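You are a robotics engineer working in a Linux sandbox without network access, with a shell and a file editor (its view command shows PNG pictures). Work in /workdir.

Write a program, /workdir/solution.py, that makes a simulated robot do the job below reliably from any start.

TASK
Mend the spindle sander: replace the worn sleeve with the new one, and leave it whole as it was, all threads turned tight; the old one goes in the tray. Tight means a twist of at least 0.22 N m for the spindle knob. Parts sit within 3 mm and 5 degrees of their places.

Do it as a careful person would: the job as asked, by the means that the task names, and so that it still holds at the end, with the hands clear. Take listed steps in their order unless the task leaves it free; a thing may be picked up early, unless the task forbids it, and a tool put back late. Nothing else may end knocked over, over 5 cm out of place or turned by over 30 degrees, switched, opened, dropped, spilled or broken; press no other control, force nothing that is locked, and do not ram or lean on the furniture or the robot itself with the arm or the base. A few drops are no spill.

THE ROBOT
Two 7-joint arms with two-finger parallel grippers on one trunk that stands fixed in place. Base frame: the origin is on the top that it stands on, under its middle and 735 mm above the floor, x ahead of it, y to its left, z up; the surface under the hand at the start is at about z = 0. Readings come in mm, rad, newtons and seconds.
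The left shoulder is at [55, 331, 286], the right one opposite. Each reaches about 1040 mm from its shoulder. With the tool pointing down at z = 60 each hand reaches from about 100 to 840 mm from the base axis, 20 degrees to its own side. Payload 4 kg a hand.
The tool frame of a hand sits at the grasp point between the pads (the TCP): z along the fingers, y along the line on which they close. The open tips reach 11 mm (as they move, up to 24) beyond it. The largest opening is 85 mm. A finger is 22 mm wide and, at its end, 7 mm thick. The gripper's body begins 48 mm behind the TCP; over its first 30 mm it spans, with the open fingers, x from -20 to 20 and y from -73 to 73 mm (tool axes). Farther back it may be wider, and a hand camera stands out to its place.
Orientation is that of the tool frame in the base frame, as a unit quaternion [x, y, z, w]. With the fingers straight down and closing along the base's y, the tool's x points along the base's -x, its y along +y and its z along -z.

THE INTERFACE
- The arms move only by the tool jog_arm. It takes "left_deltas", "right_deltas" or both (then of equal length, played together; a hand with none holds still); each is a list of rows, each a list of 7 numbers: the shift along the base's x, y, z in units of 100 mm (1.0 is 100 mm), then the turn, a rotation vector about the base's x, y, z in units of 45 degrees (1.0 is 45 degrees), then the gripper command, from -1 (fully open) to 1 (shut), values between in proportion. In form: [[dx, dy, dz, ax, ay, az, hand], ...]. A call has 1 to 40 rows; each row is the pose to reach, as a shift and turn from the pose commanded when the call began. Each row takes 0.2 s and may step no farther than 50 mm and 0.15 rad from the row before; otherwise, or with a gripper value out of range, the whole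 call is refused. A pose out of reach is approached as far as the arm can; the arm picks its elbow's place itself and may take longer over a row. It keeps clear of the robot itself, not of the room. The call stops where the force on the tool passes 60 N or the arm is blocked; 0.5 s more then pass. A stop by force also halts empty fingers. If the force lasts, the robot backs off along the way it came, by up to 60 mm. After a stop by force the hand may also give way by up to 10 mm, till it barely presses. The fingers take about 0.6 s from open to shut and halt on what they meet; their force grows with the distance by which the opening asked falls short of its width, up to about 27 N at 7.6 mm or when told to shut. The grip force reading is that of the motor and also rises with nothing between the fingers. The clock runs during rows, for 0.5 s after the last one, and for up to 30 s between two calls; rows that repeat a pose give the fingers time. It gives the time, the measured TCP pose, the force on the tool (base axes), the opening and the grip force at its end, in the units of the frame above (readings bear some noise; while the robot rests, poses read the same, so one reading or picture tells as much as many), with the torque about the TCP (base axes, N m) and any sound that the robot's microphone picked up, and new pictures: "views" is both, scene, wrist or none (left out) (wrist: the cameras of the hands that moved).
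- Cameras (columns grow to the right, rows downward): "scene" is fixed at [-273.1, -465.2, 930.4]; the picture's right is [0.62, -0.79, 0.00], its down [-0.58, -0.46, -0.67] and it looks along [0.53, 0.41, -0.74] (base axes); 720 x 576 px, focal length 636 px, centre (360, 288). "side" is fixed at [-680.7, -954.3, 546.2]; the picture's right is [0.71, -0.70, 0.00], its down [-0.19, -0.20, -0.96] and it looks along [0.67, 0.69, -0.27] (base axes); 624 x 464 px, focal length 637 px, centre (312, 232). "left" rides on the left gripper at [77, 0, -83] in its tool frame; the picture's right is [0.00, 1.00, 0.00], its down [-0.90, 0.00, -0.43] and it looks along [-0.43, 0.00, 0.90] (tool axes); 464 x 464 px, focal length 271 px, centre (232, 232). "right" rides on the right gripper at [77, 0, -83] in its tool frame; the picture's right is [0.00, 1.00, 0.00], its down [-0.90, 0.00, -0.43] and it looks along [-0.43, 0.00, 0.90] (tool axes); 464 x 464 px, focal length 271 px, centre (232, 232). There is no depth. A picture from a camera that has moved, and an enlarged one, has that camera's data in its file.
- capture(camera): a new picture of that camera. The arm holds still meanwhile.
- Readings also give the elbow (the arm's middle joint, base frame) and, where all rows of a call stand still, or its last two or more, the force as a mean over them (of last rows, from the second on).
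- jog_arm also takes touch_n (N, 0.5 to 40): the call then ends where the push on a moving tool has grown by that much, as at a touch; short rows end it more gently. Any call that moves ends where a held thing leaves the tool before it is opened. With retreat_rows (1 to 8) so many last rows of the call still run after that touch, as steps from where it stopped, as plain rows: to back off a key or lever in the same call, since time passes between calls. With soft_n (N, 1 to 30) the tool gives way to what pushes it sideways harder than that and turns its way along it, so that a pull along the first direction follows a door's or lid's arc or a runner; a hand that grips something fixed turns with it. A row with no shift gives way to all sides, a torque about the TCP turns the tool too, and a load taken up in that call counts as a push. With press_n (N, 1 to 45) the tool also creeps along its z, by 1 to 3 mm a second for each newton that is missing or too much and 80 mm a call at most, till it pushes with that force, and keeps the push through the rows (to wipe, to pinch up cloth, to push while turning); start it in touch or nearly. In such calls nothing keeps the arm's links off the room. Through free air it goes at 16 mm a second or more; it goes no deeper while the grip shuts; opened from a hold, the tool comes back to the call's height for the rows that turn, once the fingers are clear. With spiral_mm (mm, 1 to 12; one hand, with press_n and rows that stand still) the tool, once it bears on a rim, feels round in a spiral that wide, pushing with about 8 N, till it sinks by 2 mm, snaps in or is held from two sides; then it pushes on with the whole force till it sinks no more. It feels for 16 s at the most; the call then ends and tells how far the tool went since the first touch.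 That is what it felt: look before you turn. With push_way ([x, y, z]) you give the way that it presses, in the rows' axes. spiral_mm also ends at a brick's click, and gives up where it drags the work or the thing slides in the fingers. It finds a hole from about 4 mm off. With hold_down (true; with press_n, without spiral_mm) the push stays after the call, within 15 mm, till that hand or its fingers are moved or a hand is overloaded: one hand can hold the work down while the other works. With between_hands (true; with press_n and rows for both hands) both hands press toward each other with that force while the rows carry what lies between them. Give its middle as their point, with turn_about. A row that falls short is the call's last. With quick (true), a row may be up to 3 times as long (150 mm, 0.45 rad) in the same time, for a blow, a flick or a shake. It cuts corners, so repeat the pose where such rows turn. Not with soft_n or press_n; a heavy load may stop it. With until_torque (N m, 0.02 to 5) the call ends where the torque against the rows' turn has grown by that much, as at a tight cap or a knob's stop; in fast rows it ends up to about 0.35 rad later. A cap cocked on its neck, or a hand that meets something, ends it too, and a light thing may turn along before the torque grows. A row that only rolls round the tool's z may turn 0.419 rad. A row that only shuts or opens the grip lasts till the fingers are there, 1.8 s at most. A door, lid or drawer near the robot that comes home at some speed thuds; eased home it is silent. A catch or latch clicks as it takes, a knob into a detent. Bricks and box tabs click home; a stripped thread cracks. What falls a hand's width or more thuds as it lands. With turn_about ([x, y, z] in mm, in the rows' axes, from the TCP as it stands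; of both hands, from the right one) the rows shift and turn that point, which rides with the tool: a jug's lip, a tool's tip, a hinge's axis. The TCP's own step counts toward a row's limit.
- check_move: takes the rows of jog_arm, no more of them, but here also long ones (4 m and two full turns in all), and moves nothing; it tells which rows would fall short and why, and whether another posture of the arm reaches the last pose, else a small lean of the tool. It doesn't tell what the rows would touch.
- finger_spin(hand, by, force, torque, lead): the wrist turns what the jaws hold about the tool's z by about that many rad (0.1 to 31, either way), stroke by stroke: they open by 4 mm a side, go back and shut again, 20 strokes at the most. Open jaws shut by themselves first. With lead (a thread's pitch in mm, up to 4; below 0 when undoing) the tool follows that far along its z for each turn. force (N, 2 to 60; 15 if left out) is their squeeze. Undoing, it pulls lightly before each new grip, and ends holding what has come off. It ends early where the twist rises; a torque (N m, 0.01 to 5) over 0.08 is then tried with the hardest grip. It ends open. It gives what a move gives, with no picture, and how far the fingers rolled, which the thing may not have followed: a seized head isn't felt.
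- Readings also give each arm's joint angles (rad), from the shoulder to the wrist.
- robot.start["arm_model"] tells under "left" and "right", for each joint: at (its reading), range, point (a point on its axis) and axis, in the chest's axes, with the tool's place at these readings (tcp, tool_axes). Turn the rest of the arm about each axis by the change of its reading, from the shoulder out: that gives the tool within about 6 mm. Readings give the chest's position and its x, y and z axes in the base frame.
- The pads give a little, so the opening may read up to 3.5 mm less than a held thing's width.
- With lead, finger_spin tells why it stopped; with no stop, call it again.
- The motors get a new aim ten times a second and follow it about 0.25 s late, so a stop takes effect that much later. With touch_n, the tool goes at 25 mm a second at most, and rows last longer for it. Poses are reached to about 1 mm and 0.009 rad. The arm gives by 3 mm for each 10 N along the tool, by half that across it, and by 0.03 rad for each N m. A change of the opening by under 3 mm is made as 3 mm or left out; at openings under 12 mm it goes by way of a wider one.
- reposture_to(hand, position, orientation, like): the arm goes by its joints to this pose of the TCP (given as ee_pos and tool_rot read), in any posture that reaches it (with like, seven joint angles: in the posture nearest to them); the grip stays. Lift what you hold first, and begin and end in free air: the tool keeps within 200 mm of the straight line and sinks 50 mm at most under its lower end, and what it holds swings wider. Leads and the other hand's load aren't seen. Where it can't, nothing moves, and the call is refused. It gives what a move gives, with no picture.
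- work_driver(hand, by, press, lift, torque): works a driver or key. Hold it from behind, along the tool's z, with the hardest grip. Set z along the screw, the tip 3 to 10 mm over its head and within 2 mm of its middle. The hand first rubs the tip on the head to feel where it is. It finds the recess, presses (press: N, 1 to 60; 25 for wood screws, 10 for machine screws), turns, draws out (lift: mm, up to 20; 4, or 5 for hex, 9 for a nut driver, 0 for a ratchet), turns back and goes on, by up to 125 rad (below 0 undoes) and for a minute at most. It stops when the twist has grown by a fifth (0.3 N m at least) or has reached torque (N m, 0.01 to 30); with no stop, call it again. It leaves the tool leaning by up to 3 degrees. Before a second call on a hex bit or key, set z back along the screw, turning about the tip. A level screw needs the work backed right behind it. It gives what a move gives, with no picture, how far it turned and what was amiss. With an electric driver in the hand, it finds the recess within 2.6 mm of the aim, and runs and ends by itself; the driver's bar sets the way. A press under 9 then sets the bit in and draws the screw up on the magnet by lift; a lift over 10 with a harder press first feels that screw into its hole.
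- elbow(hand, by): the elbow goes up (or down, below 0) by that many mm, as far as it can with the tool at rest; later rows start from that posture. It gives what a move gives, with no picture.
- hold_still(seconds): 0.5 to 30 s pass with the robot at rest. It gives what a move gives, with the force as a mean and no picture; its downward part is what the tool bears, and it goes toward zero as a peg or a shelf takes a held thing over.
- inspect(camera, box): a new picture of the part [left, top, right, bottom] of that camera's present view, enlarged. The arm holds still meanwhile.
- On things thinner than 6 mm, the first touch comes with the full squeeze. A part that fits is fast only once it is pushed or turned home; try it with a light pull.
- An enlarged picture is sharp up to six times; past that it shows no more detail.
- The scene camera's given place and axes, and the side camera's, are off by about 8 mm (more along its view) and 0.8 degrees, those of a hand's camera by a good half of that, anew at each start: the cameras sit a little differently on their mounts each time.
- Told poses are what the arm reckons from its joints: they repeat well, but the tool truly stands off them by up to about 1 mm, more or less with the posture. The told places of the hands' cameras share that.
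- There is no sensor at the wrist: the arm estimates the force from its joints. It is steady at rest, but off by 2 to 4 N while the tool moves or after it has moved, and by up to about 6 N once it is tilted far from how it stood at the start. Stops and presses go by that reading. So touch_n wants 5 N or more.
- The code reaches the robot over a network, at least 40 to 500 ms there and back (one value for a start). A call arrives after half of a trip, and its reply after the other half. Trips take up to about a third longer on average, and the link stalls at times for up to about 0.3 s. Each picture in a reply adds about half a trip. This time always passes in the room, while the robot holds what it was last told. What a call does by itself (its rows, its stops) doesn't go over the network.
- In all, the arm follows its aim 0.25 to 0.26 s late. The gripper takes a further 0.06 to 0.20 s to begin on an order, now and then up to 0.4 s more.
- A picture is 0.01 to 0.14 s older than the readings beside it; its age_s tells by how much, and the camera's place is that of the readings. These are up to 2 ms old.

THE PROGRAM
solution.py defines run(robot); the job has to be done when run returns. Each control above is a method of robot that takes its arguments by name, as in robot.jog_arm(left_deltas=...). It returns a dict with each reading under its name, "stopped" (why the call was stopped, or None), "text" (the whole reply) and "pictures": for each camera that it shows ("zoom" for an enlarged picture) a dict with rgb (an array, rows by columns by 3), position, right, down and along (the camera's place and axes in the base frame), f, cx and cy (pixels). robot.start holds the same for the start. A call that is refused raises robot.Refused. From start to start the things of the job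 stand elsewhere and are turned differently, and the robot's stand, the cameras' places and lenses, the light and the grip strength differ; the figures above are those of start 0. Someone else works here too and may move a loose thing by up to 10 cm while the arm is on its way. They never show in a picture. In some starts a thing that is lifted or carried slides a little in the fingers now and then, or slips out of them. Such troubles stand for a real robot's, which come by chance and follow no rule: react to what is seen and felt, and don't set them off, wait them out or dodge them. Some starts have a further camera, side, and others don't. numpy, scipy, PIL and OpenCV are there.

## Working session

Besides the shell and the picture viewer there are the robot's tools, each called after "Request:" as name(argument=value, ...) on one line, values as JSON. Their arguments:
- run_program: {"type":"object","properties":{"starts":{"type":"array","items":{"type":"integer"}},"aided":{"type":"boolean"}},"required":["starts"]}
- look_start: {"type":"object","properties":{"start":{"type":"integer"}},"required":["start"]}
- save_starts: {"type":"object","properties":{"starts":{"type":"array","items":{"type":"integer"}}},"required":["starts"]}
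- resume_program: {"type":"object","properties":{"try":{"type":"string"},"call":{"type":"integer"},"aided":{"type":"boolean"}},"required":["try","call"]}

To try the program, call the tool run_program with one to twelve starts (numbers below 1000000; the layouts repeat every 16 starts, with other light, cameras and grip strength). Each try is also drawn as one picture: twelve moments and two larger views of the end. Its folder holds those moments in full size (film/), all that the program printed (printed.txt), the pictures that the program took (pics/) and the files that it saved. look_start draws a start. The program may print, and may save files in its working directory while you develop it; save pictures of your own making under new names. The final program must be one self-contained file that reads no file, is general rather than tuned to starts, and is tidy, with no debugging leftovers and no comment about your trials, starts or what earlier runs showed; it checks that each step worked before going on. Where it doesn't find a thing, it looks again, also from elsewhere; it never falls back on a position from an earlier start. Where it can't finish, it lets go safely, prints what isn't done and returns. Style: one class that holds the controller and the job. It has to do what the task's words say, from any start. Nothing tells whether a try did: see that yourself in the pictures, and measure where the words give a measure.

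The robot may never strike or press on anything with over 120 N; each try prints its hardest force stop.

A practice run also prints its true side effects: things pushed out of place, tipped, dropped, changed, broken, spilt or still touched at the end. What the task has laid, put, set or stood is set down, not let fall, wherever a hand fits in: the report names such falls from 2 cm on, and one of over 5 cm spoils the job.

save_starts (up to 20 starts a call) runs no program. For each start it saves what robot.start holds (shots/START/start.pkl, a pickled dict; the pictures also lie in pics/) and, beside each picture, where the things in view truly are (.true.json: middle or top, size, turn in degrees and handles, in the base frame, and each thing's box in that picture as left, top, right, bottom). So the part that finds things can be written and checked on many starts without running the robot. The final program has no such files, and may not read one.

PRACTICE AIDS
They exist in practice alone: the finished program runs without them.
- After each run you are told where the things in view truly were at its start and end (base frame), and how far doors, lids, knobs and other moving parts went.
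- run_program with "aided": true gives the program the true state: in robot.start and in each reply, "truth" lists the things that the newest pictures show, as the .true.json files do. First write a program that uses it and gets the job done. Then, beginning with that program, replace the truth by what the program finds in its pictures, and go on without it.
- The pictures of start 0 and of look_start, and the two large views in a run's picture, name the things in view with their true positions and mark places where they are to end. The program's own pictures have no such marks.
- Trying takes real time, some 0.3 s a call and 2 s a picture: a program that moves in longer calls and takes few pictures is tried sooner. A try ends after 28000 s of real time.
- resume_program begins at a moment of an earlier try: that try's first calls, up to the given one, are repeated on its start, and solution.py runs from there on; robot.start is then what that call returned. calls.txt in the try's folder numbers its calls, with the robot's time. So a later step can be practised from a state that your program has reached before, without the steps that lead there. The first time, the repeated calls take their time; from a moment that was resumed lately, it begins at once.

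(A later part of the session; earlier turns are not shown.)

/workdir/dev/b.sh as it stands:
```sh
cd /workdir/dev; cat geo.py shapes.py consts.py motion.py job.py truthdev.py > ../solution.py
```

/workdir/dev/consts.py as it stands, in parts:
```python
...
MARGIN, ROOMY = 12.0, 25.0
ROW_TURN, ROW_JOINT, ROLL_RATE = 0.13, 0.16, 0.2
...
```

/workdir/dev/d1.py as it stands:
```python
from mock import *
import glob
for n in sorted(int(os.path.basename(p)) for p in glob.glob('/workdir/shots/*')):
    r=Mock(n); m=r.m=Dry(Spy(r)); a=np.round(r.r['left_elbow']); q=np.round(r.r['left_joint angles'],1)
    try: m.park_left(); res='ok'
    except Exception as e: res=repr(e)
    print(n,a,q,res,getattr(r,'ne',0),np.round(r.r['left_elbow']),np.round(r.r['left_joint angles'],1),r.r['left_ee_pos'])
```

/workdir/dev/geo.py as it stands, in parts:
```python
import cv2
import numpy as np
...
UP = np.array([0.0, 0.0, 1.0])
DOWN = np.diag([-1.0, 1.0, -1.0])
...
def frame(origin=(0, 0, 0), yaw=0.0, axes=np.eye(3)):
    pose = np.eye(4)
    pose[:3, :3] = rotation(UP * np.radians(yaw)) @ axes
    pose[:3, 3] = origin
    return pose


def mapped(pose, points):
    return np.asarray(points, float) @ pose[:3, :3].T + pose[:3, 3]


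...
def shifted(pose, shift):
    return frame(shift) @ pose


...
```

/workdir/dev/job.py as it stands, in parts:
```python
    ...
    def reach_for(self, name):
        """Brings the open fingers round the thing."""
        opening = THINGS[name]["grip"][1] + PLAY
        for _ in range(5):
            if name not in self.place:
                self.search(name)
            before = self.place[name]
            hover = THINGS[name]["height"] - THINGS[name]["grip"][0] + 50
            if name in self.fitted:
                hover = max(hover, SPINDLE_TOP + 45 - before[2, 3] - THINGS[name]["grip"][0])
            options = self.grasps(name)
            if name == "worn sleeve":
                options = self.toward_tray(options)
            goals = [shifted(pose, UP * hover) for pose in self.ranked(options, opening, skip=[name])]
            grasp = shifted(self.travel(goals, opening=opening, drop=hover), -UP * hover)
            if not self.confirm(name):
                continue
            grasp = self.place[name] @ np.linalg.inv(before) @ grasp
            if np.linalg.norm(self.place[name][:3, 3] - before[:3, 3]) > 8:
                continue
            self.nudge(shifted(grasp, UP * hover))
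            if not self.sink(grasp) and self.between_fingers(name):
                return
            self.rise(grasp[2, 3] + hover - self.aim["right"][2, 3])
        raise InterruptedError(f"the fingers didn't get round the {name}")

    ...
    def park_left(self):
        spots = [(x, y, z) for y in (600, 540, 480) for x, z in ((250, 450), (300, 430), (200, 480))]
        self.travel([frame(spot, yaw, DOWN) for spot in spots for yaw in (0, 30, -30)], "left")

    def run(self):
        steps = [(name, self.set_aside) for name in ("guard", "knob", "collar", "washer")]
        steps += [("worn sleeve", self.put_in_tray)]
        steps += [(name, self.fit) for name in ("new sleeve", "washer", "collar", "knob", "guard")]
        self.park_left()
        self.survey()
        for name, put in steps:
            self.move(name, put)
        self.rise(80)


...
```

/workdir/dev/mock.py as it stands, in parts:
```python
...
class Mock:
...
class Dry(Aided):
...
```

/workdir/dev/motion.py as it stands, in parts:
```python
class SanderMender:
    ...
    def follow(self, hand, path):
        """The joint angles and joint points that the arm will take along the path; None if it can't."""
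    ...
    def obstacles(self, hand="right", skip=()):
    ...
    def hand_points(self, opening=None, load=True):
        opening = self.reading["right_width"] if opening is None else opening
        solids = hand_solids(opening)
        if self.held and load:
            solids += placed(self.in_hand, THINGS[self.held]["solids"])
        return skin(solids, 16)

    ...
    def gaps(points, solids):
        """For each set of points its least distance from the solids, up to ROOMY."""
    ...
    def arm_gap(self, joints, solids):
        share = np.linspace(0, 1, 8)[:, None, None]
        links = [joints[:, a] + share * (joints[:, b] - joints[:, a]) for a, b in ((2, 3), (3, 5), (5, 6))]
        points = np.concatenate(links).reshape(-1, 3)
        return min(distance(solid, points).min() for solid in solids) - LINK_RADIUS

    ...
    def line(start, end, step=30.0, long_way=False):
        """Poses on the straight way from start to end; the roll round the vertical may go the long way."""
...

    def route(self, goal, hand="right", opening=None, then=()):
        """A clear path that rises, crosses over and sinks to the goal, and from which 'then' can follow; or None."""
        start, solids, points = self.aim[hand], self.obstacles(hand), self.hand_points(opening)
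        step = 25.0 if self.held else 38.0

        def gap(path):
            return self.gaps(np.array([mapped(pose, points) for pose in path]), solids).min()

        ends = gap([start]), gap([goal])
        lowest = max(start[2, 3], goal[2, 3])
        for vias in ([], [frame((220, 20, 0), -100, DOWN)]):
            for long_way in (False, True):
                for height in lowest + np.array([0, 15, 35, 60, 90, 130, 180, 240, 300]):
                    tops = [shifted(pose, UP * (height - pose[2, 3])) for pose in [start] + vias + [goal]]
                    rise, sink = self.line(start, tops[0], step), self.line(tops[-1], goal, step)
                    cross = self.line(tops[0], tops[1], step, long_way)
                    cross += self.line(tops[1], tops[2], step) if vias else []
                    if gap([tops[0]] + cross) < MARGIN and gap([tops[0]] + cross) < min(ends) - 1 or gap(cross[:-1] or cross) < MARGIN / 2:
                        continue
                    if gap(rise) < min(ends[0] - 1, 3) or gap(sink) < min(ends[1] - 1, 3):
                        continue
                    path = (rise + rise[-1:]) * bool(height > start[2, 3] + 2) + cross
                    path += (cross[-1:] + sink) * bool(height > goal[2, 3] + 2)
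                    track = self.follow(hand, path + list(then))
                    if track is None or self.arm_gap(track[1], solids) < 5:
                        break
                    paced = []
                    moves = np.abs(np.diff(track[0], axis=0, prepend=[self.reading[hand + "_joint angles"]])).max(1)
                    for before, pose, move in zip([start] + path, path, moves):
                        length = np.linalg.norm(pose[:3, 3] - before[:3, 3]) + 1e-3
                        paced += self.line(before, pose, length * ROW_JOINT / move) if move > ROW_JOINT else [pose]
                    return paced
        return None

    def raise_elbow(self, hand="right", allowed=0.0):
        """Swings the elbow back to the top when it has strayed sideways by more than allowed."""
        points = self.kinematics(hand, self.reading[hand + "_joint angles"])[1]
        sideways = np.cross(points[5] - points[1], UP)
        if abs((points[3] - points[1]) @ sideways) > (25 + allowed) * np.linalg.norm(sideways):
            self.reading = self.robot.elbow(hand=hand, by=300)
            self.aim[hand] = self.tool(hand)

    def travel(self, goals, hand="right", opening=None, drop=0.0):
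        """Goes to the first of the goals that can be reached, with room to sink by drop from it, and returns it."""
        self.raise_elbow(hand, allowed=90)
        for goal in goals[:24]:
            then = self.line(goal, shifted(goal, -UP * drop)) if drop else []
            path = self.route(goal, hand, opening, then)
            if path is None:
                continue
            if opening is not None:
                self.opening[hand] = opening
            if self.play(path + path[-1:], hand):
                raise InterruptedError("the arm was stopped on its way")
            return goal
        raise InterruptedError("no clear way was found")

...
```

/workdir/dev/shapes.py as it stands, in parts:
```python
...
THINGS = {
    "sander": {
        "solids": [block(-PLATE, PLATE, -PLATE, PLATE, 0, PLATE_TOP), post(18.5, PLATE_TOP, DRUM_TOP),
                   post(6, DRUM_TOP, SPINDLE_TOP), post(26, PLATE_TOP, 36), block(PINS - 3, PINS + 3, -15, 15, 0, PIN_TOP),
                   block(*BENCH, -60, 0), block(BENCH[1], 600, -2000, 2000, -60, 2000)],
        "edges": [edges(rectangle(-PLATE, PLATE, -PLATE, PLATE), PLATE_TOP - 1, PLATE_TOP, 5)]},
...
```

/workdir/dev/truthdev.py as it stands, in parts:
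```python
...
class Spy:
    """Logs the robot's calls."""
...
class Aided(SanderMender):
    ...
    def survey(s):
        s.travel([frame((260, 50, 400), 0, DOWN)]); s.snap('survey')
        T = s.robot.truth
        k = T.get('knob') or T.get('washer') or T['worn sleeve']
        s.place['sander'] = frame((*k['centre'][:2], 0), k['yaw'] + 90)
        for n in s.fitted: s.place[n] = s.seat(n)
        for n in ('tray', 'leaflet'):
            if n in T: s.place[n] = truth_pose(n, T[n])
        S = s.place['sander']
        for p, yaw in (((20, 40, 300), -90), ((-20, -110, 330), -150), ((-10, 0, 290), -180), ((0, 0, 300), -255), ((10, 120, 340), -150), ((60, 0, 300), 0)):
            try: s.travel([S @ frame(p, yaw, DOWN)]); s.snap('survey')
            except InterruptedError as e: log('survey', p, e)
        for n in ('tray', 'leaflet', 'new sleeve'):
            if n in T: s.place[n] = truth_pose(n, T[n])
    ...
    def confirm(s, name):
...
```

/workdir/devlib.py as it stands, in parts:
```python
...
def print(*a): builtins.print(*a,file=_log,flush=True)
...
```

```bash
cd /workdir/dev && python3 - <<'E'
s=open('motion.py').read()
s=s.replace('''        self.raise_elbow(hand, allowed=90)
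''','''        if hand == "right":
            self.raise_elbow(allowed=90)
''')
open('motion.py','w').write(s)
s=open('job.py').read()
s=s.replace('''        spots = [(x, y, z) for y in (600, 540, 480) for x, z in ((250, 450), (300, 430), (200, 480))]
        self.travel([frame(spot, yaw, DOWN) for spot in spots for yaw in (0, 30, -30)], "left")''','''        spots = [(250, 600, 450), (300, 580, 430), (280, 520, 450), (250, 480, 430)]
        self.travel([frame(spot, yaw, DOWN) for spot in spots for yaw in (0, 40, -40, 80, -80, 180)], "left")''')
open('job.py','w').write(s)
E
sh b.sh; python3 d1.py | awk '{print}' | grep -E "^(1|4|14|16|17|100|101|1000) "; F='s/F=\[[^]]*\] Tz=[-0-9.]+ //'; python3 mock.py 4 ; sed -E "$F" /tmp/mock/log.txt | grep -A32 "TAKE worn" | head -50 | grep -v -E "jog[1-3] "; sed -E "$F" /tmp/mock/log.txt | grep -A16 "FIT knob"; python3 mock.py 6 ; sed -E "$F" /tmp/mock/log.txt | grep -A12 -m1 "TAKE new"
```

```text
1 [133. 516. 656.] [ 1.9 -0.5  1.3  1.5  0.5  1.7  2.6] ok 0 [ 97. 330. 705.] [ 0.3  0.1  1.4  1.4 -0.1  1.7 -1.4] [250.0, 600.0, 450.0]
4 [165. 558. 624.] [ 2.  -0.7  1.   1.6  0.5  1.9  2.2] ok 0 [130. 318. 701.] [ 0.3  0.2  1.4  1.4 -0.2  1.7 -1.4] [300.0, 580.0, 430.0]
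14 [114. 555. 637.] [ 1.8 -0.6  1.2  1.6  0.6  1.7  2.6] ok 0 [ 94. 332. 705.] [ 0.2  0.1  1.3  1.4 -0.1  1.7 -1.4] [250.0, 600.0, 450.0]
16 [116. 490. 671.] [ 1.8 -0.4  1.4  1.5  0.4  1.7  2.8] ok 0 [-35. 529. 644.] [ 1.1 -0.6  1.2  1.4  0.6  1.9  2.7] [250.0, 600.0, 450.0]
17 [227. 606. 556.] [-1.   0.9 -2.   1.6  0.8  1.8  2.2] InterruptedError('no clear way was found') 0 [227. 606. 556.] [-1.   0.9 -2.   1.6  0.8  1.8  2.2] [404.5, 363.2, 335.6]
100 [103. 528. 655.] [ 1.7 -0.5  1.   1.6  0.4  1.8  2.4] ok 0 [ 85. 337. 706.] [ 0.1  0.   1.1  1.4 -0.   1.7 -1.4] [250.0, 600.0, 450.0]
101 [118. 489. 671.] [ 1.9 -0.4  1.4  1.6  0.4  1.6  2.7] ok 0 [-35. 526. 646.] [ 1.1 -0.6  1.2  1.4  0.6  1.9  2.7] [250.0, 600.0, 450.0]
1000 [116. 470. 679.] [ 1.9 -0.4  1.6  1.6  0.4  1.5  2.8] InterruptedError('no clear way was found') 0 [116. 470. 679.] [ 1.9 -0.4  1.6  1.6  0.4  1.5  2.8] [409.9, 357.1, 356.3]
4 RuntimeError("the knob doesn't run down to its seat") 484 s 225 calls 0 elb cpu 14.8 elbow u -256.0 36.0 {'guard': [165, -30, -97], 'knob': [-60, 60, 38], 'collar': [45, -75, -7], 'washer': [-105, 150, -142], 'worn sleeve': [54, 235, 8]}
TAKE worn sleeve
  103 jog23 t=262.8 p=[186.0, 32.0, 189.0] y=-112 l=15.0 w=61.0 el=[  83 -262  700] q7=-0.05 
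  105 jog17 t=268.2 p=[186.0, 32.0, 105.0] y=-112 l=15.0 w=61.0 el=[ 107 -187  679] q7=-0.02 
  107 jog11 t=272.4 p=[186.0, 32.0, 228.0] y=-112 l=15.0 w=42 el=[  76 -289  704] q7=-0.06 
PUT_IN_TRAY worn sleeve
  108 jog17 t=276.6 p=[268.0, 259.0, 125.0] y=-97 l=15.0 w=42 el=[167 -68 597] q7=0.32 
  110 jog20 t=281.8 p=[268.0, 259.0, 75.0] y=-97 l=15.0 w=42 el=[176 -48 575] q7=0.33 
  112 jog5 t=284.8 p=[268.0, 259.0, 130.0] y=-97 l=15.0 w=61.0 el=[166 -69 598] q7=0.32 
TAKE new sleeve
  113 jog34 t=292.4 p=[51.0, -113.0, 124.0] y=123 l=15.0 w=61.0 el=[ -17 -219  684] q7=-2.58 
  115 jog11 t=296.6 p=[51.0, -113.0, 69.0] y=123 l=15.0 w=61.0 el=[ -41 -160  657] q7=-2.48 
FIT new sleeve
  118 jog38 t=307.6 p=[186.0, 32.0, 228.0] y=-97 l=15.0 w=42 el=[  54 -277  703] q7=0.49 
  120 jog34 t=315.6 p=[186.0, 32.0, 105.0] y=-97 l=15.0 w=42 el=[  76 -171  675] q7=1.00 
  122 jog8 t=319.2 p=[186.0, 32.0, 194.0] y=-97 l=15.0 w=61.0 el=[  50 -249  699] q7=0.61 
TAKE washer
  123 jog27 t=325.4 p=[100.0, 193.7, 58.0] y=53 l=0.0 w=65.0 el=[ 81 -34 584] q7=2.61 
  125 jog8 t=329.0 p=[100.0, 193.7, 22.7] y=53 l=0.0 w=65.0 el=[ 82 -17 566] q7=2.61 
FIT washer
  128 jog29 t=338.2 p=[186.0, 32.0, 181.7] y=-97 l=0.0 w=46 el=[  30 -171  674] q7=0.56 
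FIT knob
  148 jog18 t=378.6 p=[186.0, 32.0, 190.0] y=5 l=0.0 w=38 el=[  74 -196  685] q7=2.14 
  149 jog2 t=379.8 p=[185.9, 32.0, 190.0] y=5 l=0.0 w=38 el=[  74 -196  685] q7=2.14 
  150 jog9 t=381.6 p=[186.0, 32.0, 174.0] y=5 l=0.0 w=38 el=[  75 -186  681] q7=2.15 
  151 jog1 t=382.6 p=[186.0, 32.0, 172.5] y=5 l=0.0 w=38 el=[  75 -186  681] q7=2.15 
  152 jog20 t=387.4 p=[186.0, 32.0, 171.6] y=149 l=0.0 w=38 el=[ -61 -105  620] q7=-1.03 
  153 jog1 t=388.4 p=[186.0, 32.0, 173.1] y=149 l=0.0 w=38 el=[ -61 -105  620] q7=-1.03 
  154 jog2 t=389.6 p=[186.0, 32.0, 173.1] y=149 l=0.0 w=38 el=[ -61 -107  622] q7=-1.03 
  155 jog1 t=390.6 p=[186.0, 32.0, 173.1] y=149 l=0.0 w=38 el=[ -61 -105  621] q7=-1.03 
RUN_DOWN
  156 jog2 t=391.8 p=[186.0, 32.0, 173.1] y=149 l=0.0 w=57.0 el=[ -61 -105  621] q7=-1.03 
  157 jog1 t=392.8 p=[186.0, 32.0, 173.1] y=149 l=0.0 w=57.0 el=[ -61 -105  621] q7=-1.03 
  158 jog24 t=398.4 p=[186.0, 32.0, 173.1] y=41 l=0.0 w=57.0 el=[  92 -192  682] q7=2.71 
  159 jog2 t=399.6 p=[186.0, 32.0, 173.1] y=41 l=0.0 w=38 el=[  92 -192  682] q7=2.71 
  160 jog27 t=405.8 p=[186.0, 32.0, 171.9] y=113 l=0.0 w=38 el=[-86 -81 592] q7=-1.55 
  161 jog2 t=407.0 p=[186.0, 32.0, 171.9] y=113 l=0.0 w=57.0 el=[-86 -81 592] q7=-1.55 
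  162 jog1 t=408.0 p=[186.0, 32.0, 171.9] y=113 l=0.0 w=57.0 el=[-86 -81 592] q7=-1.55 
6 RuntimeError(InterruptedError('no clear way was found')) 295 s 122 calls 0 elb cpu 5.0 elbow u -203.0 66.0 {'guard': [165, -30, -97], 'knob': [-60, -60, 38], 'collar': [45, 75, -7], 'washer': [165, 120, 38], 'worn sleeve': [54, 235, 8]}
TAKE new sleeve
  112 jog18 t=278.2 p=[123.0, -45.0, 124.0] y=-48 l=0.0 w=61.0 el=[  88 -222  692] q7=0.97 
  113 jog2 t=279.4 p=[123.0, -45.0, 124.0] y=-48 l=0.0 w=61.0 el=[  88 -222  692] q7=0.97 
  114 jog11 t=282.4 p=[123.0, -45.0, 69.0] y=-48 l=0.0 w=61.0 el=[ 101 -162  670] q7=0.98 
  115 jog2 t=283.6 p=[123.0, -45.0, 69.0] y=-48 l=0.0 w=42 el=[ 101 -162  670] q7=0.98 
  116 jog3 t=285.0 p=[123.0, -45.0, 94.0] y=-48 l=0.0 w=42 el=[  95 -190  681] q7=0.97 
FIT new sleeve
INTERRUPTED in fit no clear way was found
RECOVER new sleeve
  117 jog4 t=286.6 p=[123.0, -45.0, 134.0] y=-48 l=0.0 w=42 el=[  86 -231  694] q7=0.97 
FIT new sleeve
INTERRUPTED in fit no clear way was found
RECOVER new sleeve
```

```bash
cd /workdir/dev && cat > d2.py <<'E'
from mock import *
for n in (17,1000,16):
    r=Mock(n); m=r.m=Dry(Spy(r)); jm=S.JOINT_MARGIN; S.JOINT_MARGIN=jm*0-5
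    for yaw in (0,40,-40,80):
      for lw in (0,1):
        tr=m.follow('left',m.line(m.aim['left'],frame((250,600,450),yaw,DOWN),30,lw))
        if tr: print(n,yaw,lw,tr[0].min(0).round(1),tr[0].max(0).round(1),tr[1][-1,3].round(),round(m.arm_gap(tr[1],m.obstacles('left'))))
    S.JOINT_MARGIN=jm
    print(m.gaps(mapped(m.aim['left'],m.hand_points())[None],m.obstacles('left')))
E
python3 d2.py
```

```text
17 0 0 [-1.5  0.9 -2.4  1.3  0.8  1.9  2.3] [-1.1  1.  -2.   1.7  0.9  2.4  2.8] [ 61. 679. 521.] 189
17 0 1 [-1.   0.9 -3.6  1.4 -0.9  1.9  2.3] [-0.4  1.3 -2.   1.7  0.9  2.8  5.7] [385. 500. 493.] 161
17 40 0 [-1.7  0.9 -2.3  1.3  0.8  1.9  2.2] [-1.1  0.9 -2.   1.7  0.9  2.2  2.3] [ 10. 646. 560.] 198
17 40 1 [-1.   0.9 -3.4  1.4 -0.8  1.9  2.3] [-0.6  1.3 -2.   1.7  0.9  2.9  5.3] [357. 568. 465.] 162
17 -40 0 [-1.3  0.9 -2.6  1.3  0.8  1.9  2.3] [-1.   1.1 -2.1  1.7  1.   2.6  3.2] [124. 694. 487.] 180
17 -40 1 [-2.   0.1 -2.   1.3  0.1  1.6 -1.6] [-1.   0.9 -1.   1.6  0.8  1.8  2.1] [ 38. 375. 704.] 200
17 80 0 [-1.8  0.7 -2.1  1.3  0.7  1.9  1.8] [-1.1  0.9 -2.   1.7  0.8  2.1  2.2] [-22. 599. 600.] 200
17 80 1 [-1.   0.9 -3.3  1.4 -0.5  1.9  2.3] [-0.7  1.3 -2.   1.7  0.9  2.9  5.1] [328. 608. 455.] 164
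[25.]
1000 0 0 [ 1.2 -0.6  1.1  1.4  0.4  1.5  2.9] [ 1.7 -0.4  1.5  1.6  0.6  2.   3.3] [-33. 560. 626.] 217
1000 0 1 [ 1.8 -1.2 -0.1  1.3 -0.5  1.5  2.9] [ 2.3 -0.4  1.5  1.6  0.8  2.9  6.6] [317. 618. 453.] 168
1000 40 0 [ 1.  -0.5  1.2  1.4  0.3  1.5  2.8] [ 1.7 -0.3  1.5  1.6  0.5  1.9  2.8] [-32. 497. 661.] 228
1000 40 1 [ 1.8 -1.2 -0.   1.4 -0.2  1.5  2.9] [ 2.2 -0.4  1.5  1.6  0.8  3.   6.3] [298. 635. 451.] 169
1000 -40 0 [ 1.3 -0.8  1.   1.4  0.4  1.6  2.9] [ 1.7 -0.4  1.4  1.6  0.8  2.1  3.8] [-12. 616. 586.] 206
1000 -40 1 [ 0.2 -0.3  1.1  1.4 -0.1  1.5 -1.4] [1.8 0.1 1.6 1.6 0.3 1.7 2.7] [ 94. 332. 705.] 237
1000 80 0 [ 0.9 -0.3  1.2  1.4  0.3  1.5  2.3] [ 1.7 -0.3  1.5  1.6  0.3  1.8  2.8] [ -9. 434. 688.] 237
1000 80 1 [ 1.8 -1.2  0.   1.4  0.2  1.5  2.9] [ 2.2 -0.4  1.5  1.6  0.8  3.   6. ] [280. 649. 450.] 170
[25.]
16 0 0 [ 1.2 -0.7  1.   1.4  0.4  1.7  2.8] [ 1.7 -0.4  1.3  1.5  0.7  2.1  3.2] [-25. 591. 605.] 211
16 0 1 [ 1.8 -1.2 -0.2  1.3 -0.7  1.7  2.8] [ 2.3 -0.5  1.4  1.5  0.8  2.9  6.4] [332. 603. 456.] 170
16 40 0 [ 1.1 -0.6  1.1  1.4  0.4  1.7  2.7] [ 1.7 -0.4  1.3  1.5  0.6  1.9  2.7] [-35. 529. 644.] 222
16 40 1 [ 1.8 -1.2 -0.1  1.3 -0.4  1.7  2.9] [ 2.3 -0.5  1.4  1.5  0.8  2.9  6.1] [309. 626. 452.] 171
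16 -40 0 [ 1.4 -0.9  0.9  1.4  0.5  1.7  2.8] [ 1.7 -0.5  1.3  1.5  0.8  2.2  3.7] [  7. 641. 564.] 200
16 -40 1 [ 0.2 -0.4  1.1  1.4 -0.1  1.6 -1.4] [1.8 0.1 1.5 1.5 0.4 1.7 2.7] [ 95. 332. 705.] 233
16 80 0 [ 1.  -0.4  1.2  1.4  0.4  1.7  2.2] [ 1.7 -0.4  1.4  1.5  0.4  1.8  2.7] [-22. 464. 676.] 233
16 80 1 [ 1.8 -1.2 -0.   1.4 -0.   1.7  2.9] [ 2.2 -0.5  1.4  1.5  0.8  3.   5.8] [290. 641. 450.] 171
[25.]
```

```bash
cd /workdir/dev && python3 - <<'E'
s=open('motion.py').read()
a=s.index('    def route('); b=s.index('    def raise_elbow')
s=s[:a]+'''    def route(self, goal, hand="right", opening=None, then=()):
        """A clear path to the goal, straight or over the top of things, from which 'then' can follow; or None."""
        start, solids, points = self.aim[hand], self.obstacles(hand), self.hand_points(opening)
        step = 25.0 if self.held else 38.0

        def gap(path):
            return self.gaps(np.array([mapped(pose, points) for pose in path]), solids).min()

        def ways(long_way):
            straight = self.line(start, goal, step, long_way)
            if gap(straight) >= ROOMY * 0.8:
                yield straight
            for vias in ([], [frame((220, 20, 0), -100, DOWN)]):
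                for height in max(start[2, 3], goal[2, 3]) + np.array([0, 15, 35, 60, 90, 130, 180, 240, 300]):
                    tops = [shifted(pose, UP * (height - pose[2, 3])) for pose in [start] + vias + [goal]]
                    cross = self.line(tops[0], tops[1], step, long_way)
                    cross += self.line(tops[1], tops[2], step) if vias else []
                    rise, sink = self.line(start, tops[0], step), self.line(tops[-1], goal, step)
                    if gap(cross) >= min(MARGIN, ends[1] - 1) and gap(rise) > min(ends[0] - 1, 3) and gap(sink) > 3:
                        rise, sink = rise + rise[-1:], cross[-1:] + sink
                        yield rise * bool(height > start[2, 3] + 2) + cross + sink * bool(height > goal[2, 3] + 2)
                        break

        ends = gap([start]), max(gap([goal]), MARGIN / 2)
        for path in itertools.chain.from_iterable(itertools.zip_longest(ways(False), ways(True))):
            track = self.follow(hand, path + list(then)) if path else None
            if track is None or self.arm_gap(track[1], solids) < min(5, self.arm_gap(track[1][:1], solids)):
                continue
            paced = []
            moves = np.abs(np.diff(track[0], axis=0, prepend=[self.reading[hand + "_joint angles"]])).max(1)
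            for before, pose, move in zip([start] + path, path, moves):
                length = np.linalg.norm(pose[:3, 3] - before[:3, 3]) + 1e-3
                paced += self.line(before, pose, length * ROW_JOINT / move) if move > ROW_JOINT else [pose]
            return paced
        return None

'''+s[b:]
s=s.replace('''itertools.chain.from_iterable(itertools.zip_longest(ways(False), ways(True))):
            track = self.follow(hand, path + list(then)) if path else None''','''itertools.chain(ways(False), ways(True)):
            track = self.follow(hand, path + list(then))''')
s=s.replace('''        opening = self.reading["right_width"] if opening is None else opening
''','''        if opening is None:
            opening = THINGS[self.held]["grip"][1] + 2 if self.held else self.reading["right_width"]
''')
open('motion.py','w').write(s)
s=open('geo.py').read()
s=s.replace("import cv2","import itertools\n\nimport cv2"); open('geo.py','w').write(s)
s=open('job.py').read()
s=s.replace('''-UP * hover)
            if not self.confirm(name):''','''-UP * hover)
            if name == "knob":
                self.raise_elbow(allowed=10)
            if not self.confirm(name):''')
s=s.replace("        self.park_left()\n        self.survey()","        self.survey()")
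open('job.py','w').write(s)
s=open('truthdev.py').read()
s=s.replace("        S = s.place['sander']\n","        S = s.place['sander']; s.park_left()\n")
open('truthdev.py','w').write(s)
s=open('d1.py').read()
s=s.replace("try: m.park_left()","try: m.survey()"); open('d1.py','w').write(s)
E
sh b.sh; python3 d1.py | grep -E "^(1|4|14|16|17|100|101|1000) |Err"; (python3 mock.py 0 1 2 3 4 5 6 7 16 17 > /tmp/a.txt &  python3 mock.py 8 9 10 11 12 13 14 15 19 102 > /tmp/b.txt; wait); cat /tmp/a.txt /tmp/b.txt | sed "s/, 'worn.*//"
```

```text
1 [133. 516. 656.] [ 1.9 -0.5  1.3  1.5  0.5  1.7  2.6] ok 0 [ 95. 332. 705.] [ 0.2  0.1  1.3  1.4 -0.1  1.7 -1.4] [250.0, 600.0, 450.0]
4 [165. 558. 624.] [ 2.  -0.7  1.   1.6  0.5  1.9  2.2] ok 0 [ 88. 335. 706.] [ 0.1  0.1  1.2  1.4 -0.   1.7 -1.4] [250.0, 600.0, 450.0]
14 [114. 555. 637.] [ 1.8 -0.6  1.2  1.6  0.6  1.7  2.6] ok 0 [ 92. 333. 706.] [ 0.2  0.1  1.3  1.4 -0.1  1.7 -1.4] [250.0, 600.0, 450.0]
16 [116. 490. 671.] [ 1.8 -0.4  1.4  1.5  0.4  1.7  2.8] ok 0 [-36. 529. 644.] [ 1.1 -0.6  1.2  1.4  0.6  1.9  2.7] [250.0, 600.0, 450.0]
17 [227. 606. 556.] [-1.   0.9 -2.   1.6  0.8  1.8  2.2] ok 0 [ 38. 375. 704.] [-1.9  0.1 -1.   1.3  0.1  1.7 -1.6] [250.0, 600.0, 450.0]
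100 [103. 528. 655.] [ 1.7 -0.5  1.   1.6  0.4  1.8  2.4] ok 0 [ 85. 337. 706.] [ 0.1  0.   1.1  1.4 -0.   1.7 -1.4] [250.0, 600.0, 450.0]
101 [118. 489. 671.] [ 1.9 -0.4  1.4  1.6  0.4  1.6  2.7] ok 0 [-35. 524. 647.] [ 1.1 -0.6  1.2  1.4  0.5  1.9  2.7] [250.0, 600.0, 450.0]
1000 [116. 470. 679.] [ 1.9 -0.4  1.6  1.6  0.4  1.5  2.8] ok 0 [ -9. 434. 688.] [ 0.9 -0.3  1.4  1.4  0.3  1.8  2.3] [250.0, 600.0, 450.0]
0 ok 522 s 210 calls 2 elb cpu 7.0 elbow u -201.0 46.0 {'guard': [165, -30, -97], 'knob': [-60, 60, 38], 'collar': [45, -75, -7], 'washer': [-90, 150, 173]
1 ok 524 s 210 calls 1 elb cpu 8.8 elbow u -188.0 96.0 {'guard': [-75, 165, -7], 'knob': [-60, 60, 38], 'collar': [45, 75, -7], 'washer': [165, -60, -7]
2 ok 521 s 210 calls 2 elb cpu 6.4 elbow u -190.0 93.0 {'guard': [165, -30, -97], 'knob': [-60, -60, -7], 'collar': [45, 75, -7], 'washer': [165, 120, 38]
3 ok 516 s 209 calls 1 elb cpu 6.4 elbow u -169.0 113.0 {'guard': [165, -30, -97], 'knob': [-60, -60, -7], 'collar': [45, -75, -7], 'washer': [165, 120, 38]
4 AssertionError() 300 s 119 calls 1 elb cpu 9.1 elbow u -256.0 37.0 {'guard': [165, -30, -97], 'knob': [-60, 60, 38], 'collar': [45, -75, -7], 'washer': [-90, 150, 173]
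5 ok 516 s 209 calls 1 elb cpu 6.3 elbow u -156.0 128.0 {'guard': [150, -165, -96], 'knob': [-60, 60, 39], 'collar': [45, 75, -6], 'washer': [150, 30, 84]
6 ok 513 s 209 calls 1 elb cpu 6.6 elbow u -169.0 105.0 {'guard': [165, -30, -97], 'knob': [-60, -60, -7], 'collar': [45, 75, -7], 'washer': [165, 120, 38]
7 ok 509 s 210 calls 0 elb cpu 31.1 elbow u -177.0 40.0 {'guard': [165, -45, -96], 'knob': [-60, 60, 84], 'collar': [45, 75, -6], 'washer': [-15, -150, -6]
16 ok 519 s 209 calls 1 elb cpu 7.4 elbow u -152.0 138.0 {'guard': [105, -165, -142], 'knob': [-60, 60, 38], 'collar': [45, 75, -7], 'washer': [150, 0, 83]
17 ok 524 s 210 calls 1 elb cpu 8.3 elbow u -186.0 82.0 {'guard': [-90, 165, -7], 'knob': [-60, 60, 83], 'collar': [45, 75, -7], 'washer': [165, -60, -7]
8 ok 537 s 213 calls 2 elb cpu 10.2 elbow u -193.0 60.0 {'guard': [165, 30, -96], 'knob': [-60, 60, 39], 'collar': [45, 75, -6], 'washer': [-90, 150, 174]
9 ok 527 s 210 calls 2 elb cpu 6.2 elbow u -168.0 109.0 {'guard': [165, -30, -97], 'knob': [-60, 60, -97], 'collar': [45, -75, -7], 'washer': [165, 120, 38]
10 ok 511 s 209 calls 1 elb cpu 7.2 elbow u -181.0 38.0 {'guard': [165, -30, -97], 'knob': [-60, 60, 83], 'collar': [45, -75, -7], 'washer': [-15, -150, -7]
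11 ok 519 s 211 calls 3 elb cpu 6.5 elbow u -169.0 118.0 {'guard': [165, -30, -97], 'knob': [-60, -60, -7], 'collar': [45, -75, -7], 'washer': [165, 120, 38]
12 ok 514 s 209 calls 1 elb cpu 6.7 elbow u -168.0 94.0 {'guard': [165, -30, -97], 'knob': [-60, -60, -7], 'collar': [45, -75, -7], 'washer': [165, 120, 38]
13 ok 534 s 211 calls 2 elb cpu 8.4 elbow u -178.0 45.0 {'guard': [165, -30, -97], 'knob': [-60, 60, 38], 'collar': [45, 75, -7], 'washer': [-90, 150, 173]
14 AssertionError() 306 s 122 calls 3 elb cpu 9.6 elbow u -242.0 44.0 {'guard': [165, -30, -97], 'knob': [-60, 60, 38], 'collar': [45, -75, -7], 'washer': [-90, 150, 173]
15 ok 520 s 210 calls 1 elb cpu 6.8 elbow u -169.0 85.0 {'guard': [165, -30, -97], 'knob': [-60, -60, -7], 'collar': [45, -75, -7], 'washer': [-15, -165, -97]
19 ok 515 s 209 calls 1 elb cpu 6.3 elbow u -179.0 103.0 {'guard': [165, -30, -97], 'knob': [-60, -60, 38], 'collar': [45, -75, -7], 'washer': [165, 120, 38]
102 ok 513 s 209 calls 1 elb cpu 6.5 elbow u -180.0 94.0 {'guard': [165, -30, -97], 'knob': [-60, -60, 38], 'collar': [45, 75, -7], 'washer': [165, 120, 38]
```

Request:
run_program(starts=[20,21,22,23,24,25,26,27,28,29,30,33], aided=true)

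```text
start 20: the program ran to its end; ended at 377 s after 164 calls; force stops 0; side effects: none; picture: runs/018_start20/film.png
truly, at the start (base frame, mm): new sleeve middle [51.0, -113.0, 37.0], turned -176.0 degrees; drum washer middle [186.0, 32.0, 116.0], turned -96.0 degrees; brass collar middle [186.0, 32.0, 127.0], turned -96.0 degrees; spindle guard middle [218.0, 29.0, 101.0], turned -96.0 degrees; spindle knob middle [186.0, 32.0, 147.0], turned -96.0 degrees; worn sleeve middle [186.0, 32.0, 73.0], turned -96.0 degrees; worn tray top [268.0, 260.0, 6.0], turned -96.0 degrees; tray middle [268.0, 260.0, 18.0], turned -96.0 degrees; leaflet middle [278.0, -325.0, 133.0], turned -95.0 degrees
truly, at the end (base frame, mm): rubber drum middle [186.0, 32.0, 74.0], turned -97.0 degrees; new sleeve middle [50.0, -112.0, 37.0], turned 156.0 degrees; drum washer middle [112.0, 190.0, 4.0], turned 83.0 degrees; brass collar middle [238.0, 102.0, 39.0], turned -96.0 degrees; spindle guard middle [351.0, 18.0, 69.0], turned 174.0 degrees; spindle knob middle [133.0, 98.0, 45.0], turned -42.0 degrees; worn sleeve middle [268.0, 261.0, 43.0], turned -81.0 degrees; worn tray top [268.0, 260.0, 6.0], turned -97.0 degrees; leaflet middle [278.0, -325.0, 133.0], turned -95.0 degrees

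start 21: the program ran to its end; ended at 483 s after 312 calls; force stops 0; side effects: spindle sleeve is still touched; picture: runs/018_start21/film.png
truly, at the start (base frame, mm): new sleeve middle [125.0, -157.0, 37.0], turned 104.0 degrees; drum washer middle [186.0, 32.0, 116.0], turned -97.0 degrees; brass collar middle [186.0, 32.0, 127.0], turned -97.0 degrees; spindle guard middle [218.0, 29.0, 101.0], turned -97.0 degrees; spindle knob middle [186.0, 32.0, 147.0], turned -97.0 degrees; worn sleeve middle [186.0, 32.0, 73.0], turned -97.0 degrees; worn tray top [268.0, 259.0, 6.0], turned -97.0 degrees; tray middle [268.0, 259.0, 18.0], turned -97.0 degrees; leaflet middle [290.0, -313.0, 133.0], turned -96.0 degrees
truly, at the end (base frame, mm): rubber drum middle [187.0, 32.0, 74.0], turned -97.0 degrees; new sleeve middle [185.0, 30.0, 197.0], turned 98.0 degrees; drum washer middle [99.0, 195.0, 4.0], turned 128.0 degrees; brass collar middle [240.0, 102.0, 39.0], turned -96.0 degrees; spindle guard middle [349.0, 17.0, 69.0], turned 174.0 degrees; spindle knob middle [133.0, 99.0, 45.0], turned -50.0 degrees; worn sleeve middle [267.0, 259.0, 43.0], turned -82.0 degrees; worn tray top [268.0, 259.0, 6.0], turned -97.0 degrees; tray middle [268.0, 259.0, 18.0], turned -97.0 degrees; leaflet middle [290.0, -313.0, 133.0], turned -96.0 degrees

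start 22: the program ran to its end; ended at 661 s after 277 calls; force stops 0; side effects: none; picture: runs/018_start22/film.png
truly, at the start (base frame, mm): new sleeve middle [123.0, -45.0, 37.0], turned -18.0 degrees; drum washer middle [186.0, 132.0, 116.0], turned -97.0 degrees; brass collar middle [186.0, 132.0, 127.0], turned -97.0 degrees; spindle guard middle [218.0, 129.0, 101.0], turned -97.0 degrees; spindle knob middle [186.0, 132.0, 147.0], turned -97.0 degrees; worn sleeve middle [186.0, 132.0, 73.0], turned -97.0 degrees; worn tray top [268.0, 359.0, 6.0], turned -97.0 degrees; leaflet middle [283.0, -210.0, 133.0], turned -95.0 degrees; tray middle [268.0, 359.0, 18.0], turned -97.0 degrees
truly, at the end (base frame, mm): new sleeve middle [185.0, 132.0, 73.0], turned -67.0 degrees; drum washer middle [186.0, 132.0, 116.0], turned -97.0 degrees; brass collar middle [186.0, 133.0, 127.0], turned 38.0 degrees; spindle guard middle [218.0, 128.0, 101.0], turned -97.0 degrees; spindle knob middle [186.0, 132.0, 147.0], turned -19.0 degrees; worn sleeve middle [268.0, 359.0, 43.0], turned -82.0 degrees; worn tray top [268.0, 359.0, 6.0], turned -97.0 degrees; tray middle [268.0, 359.0, 18.0], turned -97.0 degrees; leaflet middle [283.0, -210.0, 133.0], turned -95.0 degrees

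start 23: the program ran to its end; ended at 549 s after 267 calls; force stops 0; side effects: none; picture: runs/018_start23/film.png
truly, at the start (base frame, mm): new sleeve middle [355.0, 121.0, 37.0], turned -28.0 degrees; drum washer middle [186.0, 82.0, 116.0], turned -97.0 degrees; brass collar middle [186.0, 82.0, 127.0], turned -97.0 degrees; spindle guard middle [218.0, 79.0, 101.0], turned -97.0 degrees; spindle knob middle [186.0, 82.0, 147.0], turned -97.0 degrees; worn sleeve middle [186.0, 82.0, 73.0], turned -97.0 degrees; worn tray top [268.0, 309.0, 6.0], turned -97.0 degrees; leaflet middle [286.0, -263.0, 133.0], turned -96.0 degrees; tray middle [268.0, 309.0, 18.0], turned -97.0 degrees
truly, at the end (base frame, mm): new sleeve middle [187.0, 83.0, 73.0], turned -37.0 degrees; drum washer middle [187.0, 82.0, 116.0], turned -112.0 degrees; brass collar middle [186.0, 82.0, 127.0], turned -97.0 degrees; spindle guard middle [359.0, 164.0, 24.0], turned 175.0 degrees; spindle knob middle [186.0, 82.0, 147.0], turned 20.0 degrees; worn sleeve middle [268.0, 309.0, 43.0], turned -81.0 degrees; worn tray top [268.0, 309.0, 6.0], turned -97.0 degrees; tray middle [268.0, 309.0, 18.0], turned -97.0 degrees; leaflet middle [286.0, -263.0, 133.0], turned -96.0 degrees

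start 24: the program ran to its end; ended at 555 s after 263 calls; force stops 0; side effects: none; picture: runs/018_start24/film.png
truly, at the start (base frame, mm): new sleeve middle [77.0, -128.0, 37.0], turned -54.0 degrees; drum washer middle [186.0, 32.0, 116.0], turned -97.0 degrees; brass collar middle [186.0, 32.0, 127.0], turned -97.0 degrees; spindle guard middle [218.0, 29.0, 101.0], turned -97.0 degrees; spindle knob middle [186.0, 32.0, 147.0], turned -97.0 degrees; worn sleeve middle [186.0, 32.0, 73.0], turned -97.0 degrees; worn tray top [268.0, 259.0, 6.0], turned -97.0 degrees; tray middle [268.0, 259.0, 18.0], turned -97.0 degrees; leaflet middle [280.0, -323.0, 133.0], turned -96.0 degrees
truly, at the end (base frame, mm): new sleeve middle [185.0, 32.0, 73.0], turned -38.0 degrees; drum washer middle [186.0, 32.0, 116.0], turned -81.0 degrees; brass collar middle [186.0, 32.0, 127.0], turned -98.0 degrees; spindle guard middle [218.0, 29.0, 101.0], turned -96.0 degrees; spindle knob middle [186.0, 32.0, 147.0], turned -11.0 degrees; worn sleeve middle [267.0, 260.0, 43.0], turned -82.0 degrees; worn tray top [268.0, 259.0, 6.0], turned -97.0 degrees; tray middle [268.0, 259.0, 18.0], turned -97.0 degrees; leaflet middle [280.0, -323.0, 133.0], turned -96.0 degrees

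start 25: the program ran to its end; ended at 718 s after 337 calls; force stops 0; side effects: none; picture: runs/018_start25/film.png
truly, at the start (base frame, mm): new sleeve middle [23.0, 97.0, 37.0], turned -144.0 degrees; drum washer middle [186.0, 132.0, 116.0], turned -97.0 degrees; brass collar middle [186.0, 132.0, 127.0], turned -97.0 degrees; spindle guard middle [218.0, 129.0, 101.0], turned -97.0 degrees; spindle knob middle [186.0, 132.0, 147.0], turned -97.0 degrees; worn sleeve middle [186.0, 132.0, 73.0], turned -97.0 degrees; worn tray top [268.0, 359.0, 6.0], turned -97.0 degrees; tray middle [268.0, 359.0, 18.0], turned -97.0 degrees; leaflet middle [269.0, -229.0, 133.0], turned -96.0 degrees
truly, at the end (base frame, mm): new sleeve middle [186.0, 132.0, 73.0], turned -142.0 degrees; drum washer middle [186.0, 132.0, 116.0], turned -82.0 degrees; brass collar middle [186.0, 132.0, 127.0], turned -97.0 degrees; spindle guard middle [219.0, 128.0, 101.0], turned -97.0 degrees; spindle knob middle [186.0, 132.0, 147.0], turned 25.0 degrees; worn sleeve middle [268.0, 359.0, 43.0], turned -82.0 degrees; worn tray top [268.0, 359.0, 6.0], turned -97.0 degrees; tray middle [268.0, 359.0, 18.0], turned -97.0 degrees; leaflet middle [269.0, -229.0, 133.0], turned -96.0 degrees

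start 26: the program ran to its end; ended at 536 s after 262 calls; force stops 0; side effects: none; picture: runs/018_start26/film.png
truly, at the start (base frame, mm): new sleeve middle [85.0, -162.0, 37.0], turned -25.0 degrees; drum washer middle [186.0, 82.0, 116.0], turned -97.0 degrees; brass collar middle [186.0, 82.0, 127.0], turned -97.0 degrees; spindle guard middle [218.0, 79.0, 101.0], turned -97.0 degrees; spindle knob middle [186.0, 82.0, 147.0], turned -97.0 degrees; worn sleeve middle [186.0, 82.0, 73.0], turned -97.0 degrees; worn tray top [268.0, 309.0, 6.0], turned -97.0 degrees; leaflet middle [292.0, -272.0, 133.0], turned -97.0 degrees; tray middle [268.0, 309.0, 18.0], turned -97.0 degrees
truly, at the end (base frame, mm): new sleeve middle [186.0, 82.0, 73.0], turned -7.0 degrees; drum washer middle [187.0, 82.0, 116.0], turned -112.0 degrees; brass collar middle [187.0, 82.0, 127.0], turned -97.0 degrees; spindle guard middle [218.0, 78.0, 101.0], turned -97.0 degrees; spindle knob middle [186.0, 82.0, 147.0], turned 24.0 degrees; worn sleeve middle [269.0, 309.0, 43.0], turned -82.0 degrees; worn tray top [268.0, 309.0, 6.0], turned -97.0 degrees; tray middle [268.0, 309.0, 18.0], turned -97.0 degrees; leaflet middle [292.0, -272.0, 133.0], turned -97.0 degrees

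start 27: the program ran to its end; ended at 636 s after 326 calls; force stops 0; side effects: none; picture: runs/018_start27/film.png
truly, at the start (base frame, mm): new sleeve middle [122.0, -93.0, 37.0], turned -167.0 degrees; drum washer middle [186.0, 132.0, 116.0], turned -97.0 degrees; brass collar middle [186.0, 132.0, 127.0], turned -97.0 degrees; spindle guard middle [218.0, 129.0, 101.0], turned -97.0 degrees; spindle knob middle [186.0, 132.0, 147.0], turned -97.0 degrees; worn sleeve middle [186.0, 132.0, 73.0], turned -97.0 degrees; worn tray top [268.0, 359.0, 6.0], turned -97.0 degrees; tray middle [268.0, 359.0, 18.0], turned -97.0 degrees; leaflet middle [292.0, -222.0, 133.0], turned -97.0 degrees
truly, at the end (base frame, mm): new sleeve middle [186.0, 134.0, 73.0], turned -172.0 degrees; drum washer middle [186.0, 132.0, 116.0], turned -96.0 degrees; brass collar middle [186.0, 132.0, 127.0], turned -97.0 degrees; spindle guard middle [218.0, 129.0, 101.0], turned -97.0 degrees; spindle knob middle [186.0, 132.0, 147.0], turned 18.0 degrees; worn sleeve middle [268.0, 359.0, 43.0], turned -81.0 degrees; worn tray top [268.0, 359.0, 6.0], turned -97.0 degrees; tray middle [268.0, 359.0, 18.0], turned -97.0 degrees; leaflet middle [292.0, -222.0, 133.0], turned -97.0 degrees

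start 28: the program ran to its end; ended at 199 s after 119 calls; force stops 0; side effects: spindle knob is still touched; picture: runs/018_start28/film.png
truly, at the start (base frame, mm): new sleeve middle [125.0, -105.0, 37.0], turned -73.0 degrees; drum washer middle [186.0, 132.0, 116.0], turned -97.0 degrees; brass collar middle [186.0, 132.0, 127.0], turned -97.0 degrees; spindle guard middle [218.0, 129.0, 101.0], turned -97.0 degrees; spindle knob middle [186.0, 132.0, 147.0], turned -97.0 degrees; worn sleeve middle [186.0, 132.0, 73.0], turned -97.0 degrees; worn tray top [268.0, 359.0, 6.0], turned -97.0 degrees; tray middle [268.0, 359.0, 18.0], turned -97.0 degrees; leaflet middle [280.0, -219.0, 133.0], turned -93.0 degrees
truly, at the end (base frame, mm): new sleeve middle [125.0, -105.0, 37.0], turned -73.0 degrees; drum washer middle [186.0, 132.0, 116.0], turned -97.0 degrees; brass collar middle [186.0, 132.0, 127.0], turned -97.0 degrees; spindle guard middle [350.0, 115.0, 69.0], turned 173.0 degrees; spindle knob middle [186.0, 132.0, 147.0], turned -97.0 degrees; worn sleeve middle [186.0, 132.0, 73.0], turned -97.0 degrees; worn tray top [268.0, 359.0, 6.0], turned -97.0 degrees; tray middle [268.0, 359.0, 18.0], turned -97.0 degrees; leaflet middle [280.0, -219.0, 133.0], turned -93.0 degrees

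start 29: the program ran to its end; ended at 256 s after 116 calls; force stops 0; side effects: none; picture: runs/018_start29/film.png
truly, at the start (base frame, mm): new sleeve middle [110.0, -177.0, 37.0], turned 98.0 degrees; drum washer middle [186.0, 32.0, 116.0], turned -97.0 degrees; brass collar middle [186.0, 32.0, 127.0], turned -97.0 degrees; spindle guard middle [218.0, 29.0, 101.0], turned -97.0 degrees; spindle knob middle [186.0, 32.0, 147.0], turned -97.0 degrees; worn sleeve middle [186.0, 32.0, 73.0], turned -97.0 degrees; worn tray top [268.0, 259.0, 6.0], turned -97.0 degrees; tray middle [268.0, 259.0, 18.0], turned -97.0 degrees; leaflet middle [281.0, -319.0, 133.0], turned -99.0 degrees
truly, at the end (base frame, mm): new sleeve middle [110.0, -177.0, 37.0], turned 98.0 degrees; drum washer middle [186.0, 32.0, 116.0], turned -97.0 degrees; brass collar middle [186.0, 32.0, 127.0], turned -97.0 degrees; spindle guard middle [349.0, 15.0, 69.0], turned 173.0 degrees; spindle knob middle [42.0, 52.0, 16.0], turned -56.0 degrees; worn sleeve middle [186.0, 32.0, 73.0], turned -97.0 degrees; worn tray top [268.0, 259.0, 6.0], turned -97.0 degrees; tray middle [268.0, 259.0, 18.0], turned -97.0 degrees; leaflet middle [281.0, -319.0, 133.0], turned -99.0 degrees

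start 30: the program ran to its end; ended at 687 s after 316 calls; force stops 0; side effects: none; picture: runs/018_start30/film.png
truly, at the start (base frame, mm): new sleeve middle [41.0, -91.0, 37.0], turned -12.0 degrees; drum washer middle [186.0, 32.0, 116.0], turned -97.0 degrees; brass collar middle [186.0, 32.0, 127.0], turned -97.0 degrees; spindle guard middle [218.0, 29.0, 101.0], turned -97.0 degrees; spindle knob middle [186.0, 32.0, 147.0], turned -97.0 degrees; worn sleeve middle [186.0, 32.0, 73.0], turned -97.0 degrees; worn tray top [268.0, 259.0, 6.0], turned -97.0 degrees; tray middle [268.0, 259.0, 18.0], turned -97.0 degrees; leaflet middle [277.0, -323.0, 133.0], turned -93.0 degrees
truly, at the end (base frame, mm): new sleeve middle [186.0, 32.0, 73.0], turned 158.0 degrees; drum washer middle [186.0, 32.0, 116.0], turned -77.0 degrees; brass collar middle [186.0, 32.0, 127.0], turned -96.0 degrees; spindle guard middle [218.0, 29.0, 101.0], turned -97.0 degrees; spindle knob middle [186.0, 32.0, 147.0], turned -9.0 degrees; worn sleeve middle [268.0, 260.0, 43.0], turned -81.0 degrees; worn tray top [268.0, 259.0, 6.0], turned -97.0 degrees; tray middle [268.0, 259.0, 18.0], turned -97.0 degrees; leaflet middle [277.0, -323.0, 133.0], turned -93.0 degrees

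start 33: the program ran to its end; ended at 0 s after 0 calls; force stops 0; side effects: none; picture: runs/018_start33/film.png
truly, at the start (base frame, mm): new sleeve middle [373.0, 42.0, 37.0], turned 23.0 degrees; drum washer middle [186.0, 32.0, 116.0], turned -97.0 degrees; brass collar middle [186.0, 32.0, 127.0], turned -97.0 degrees; spindle guard middle [218.0, 29.0, 101.0], turned -97.0 degrees; spindle knob middle [186.0, 32.0, 147.0], turned -97.0 degrees; worn sleeve middle [186.0, 32.0, 73.0], turned -97.0 degrees; worn tray top [268.0, 259.0, 6.0], turned -97.0 degrees; tray middle [268.0, 259.0, 18.0], turned -97.0 degrees; leaflet middle [251.0, -316.0, 133.0], turned -99.0 degrees
truly, at the end (base frame, mm): new sleeve middle [373.0, 42.0, 37.0], turned 23.0 degrees; drum washer middle [186.0, 32.0, 116.0], turned -97.0 degrees; brass collar middle [186.0, 32.0, 127.0], turned -97.0 degrees; spindle guard middle [218.0, 29.0, 101.0], turned -97.0 degrees; spindle knob middle [186.0, 32.0, 147.0], turned -97.0 degrees; worn sleeve middle [186.0, 32.0, 73.0], turned -97.0 degrees; worn tray top [268.0, 259.0, 6.0], turned -97.0 degrees; tray middle [268.0, 259.0, 18.0], turned -97.0 degrees; leaflet middle [251.0, -316.0, 133.0], turned -99.0 degrees
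```

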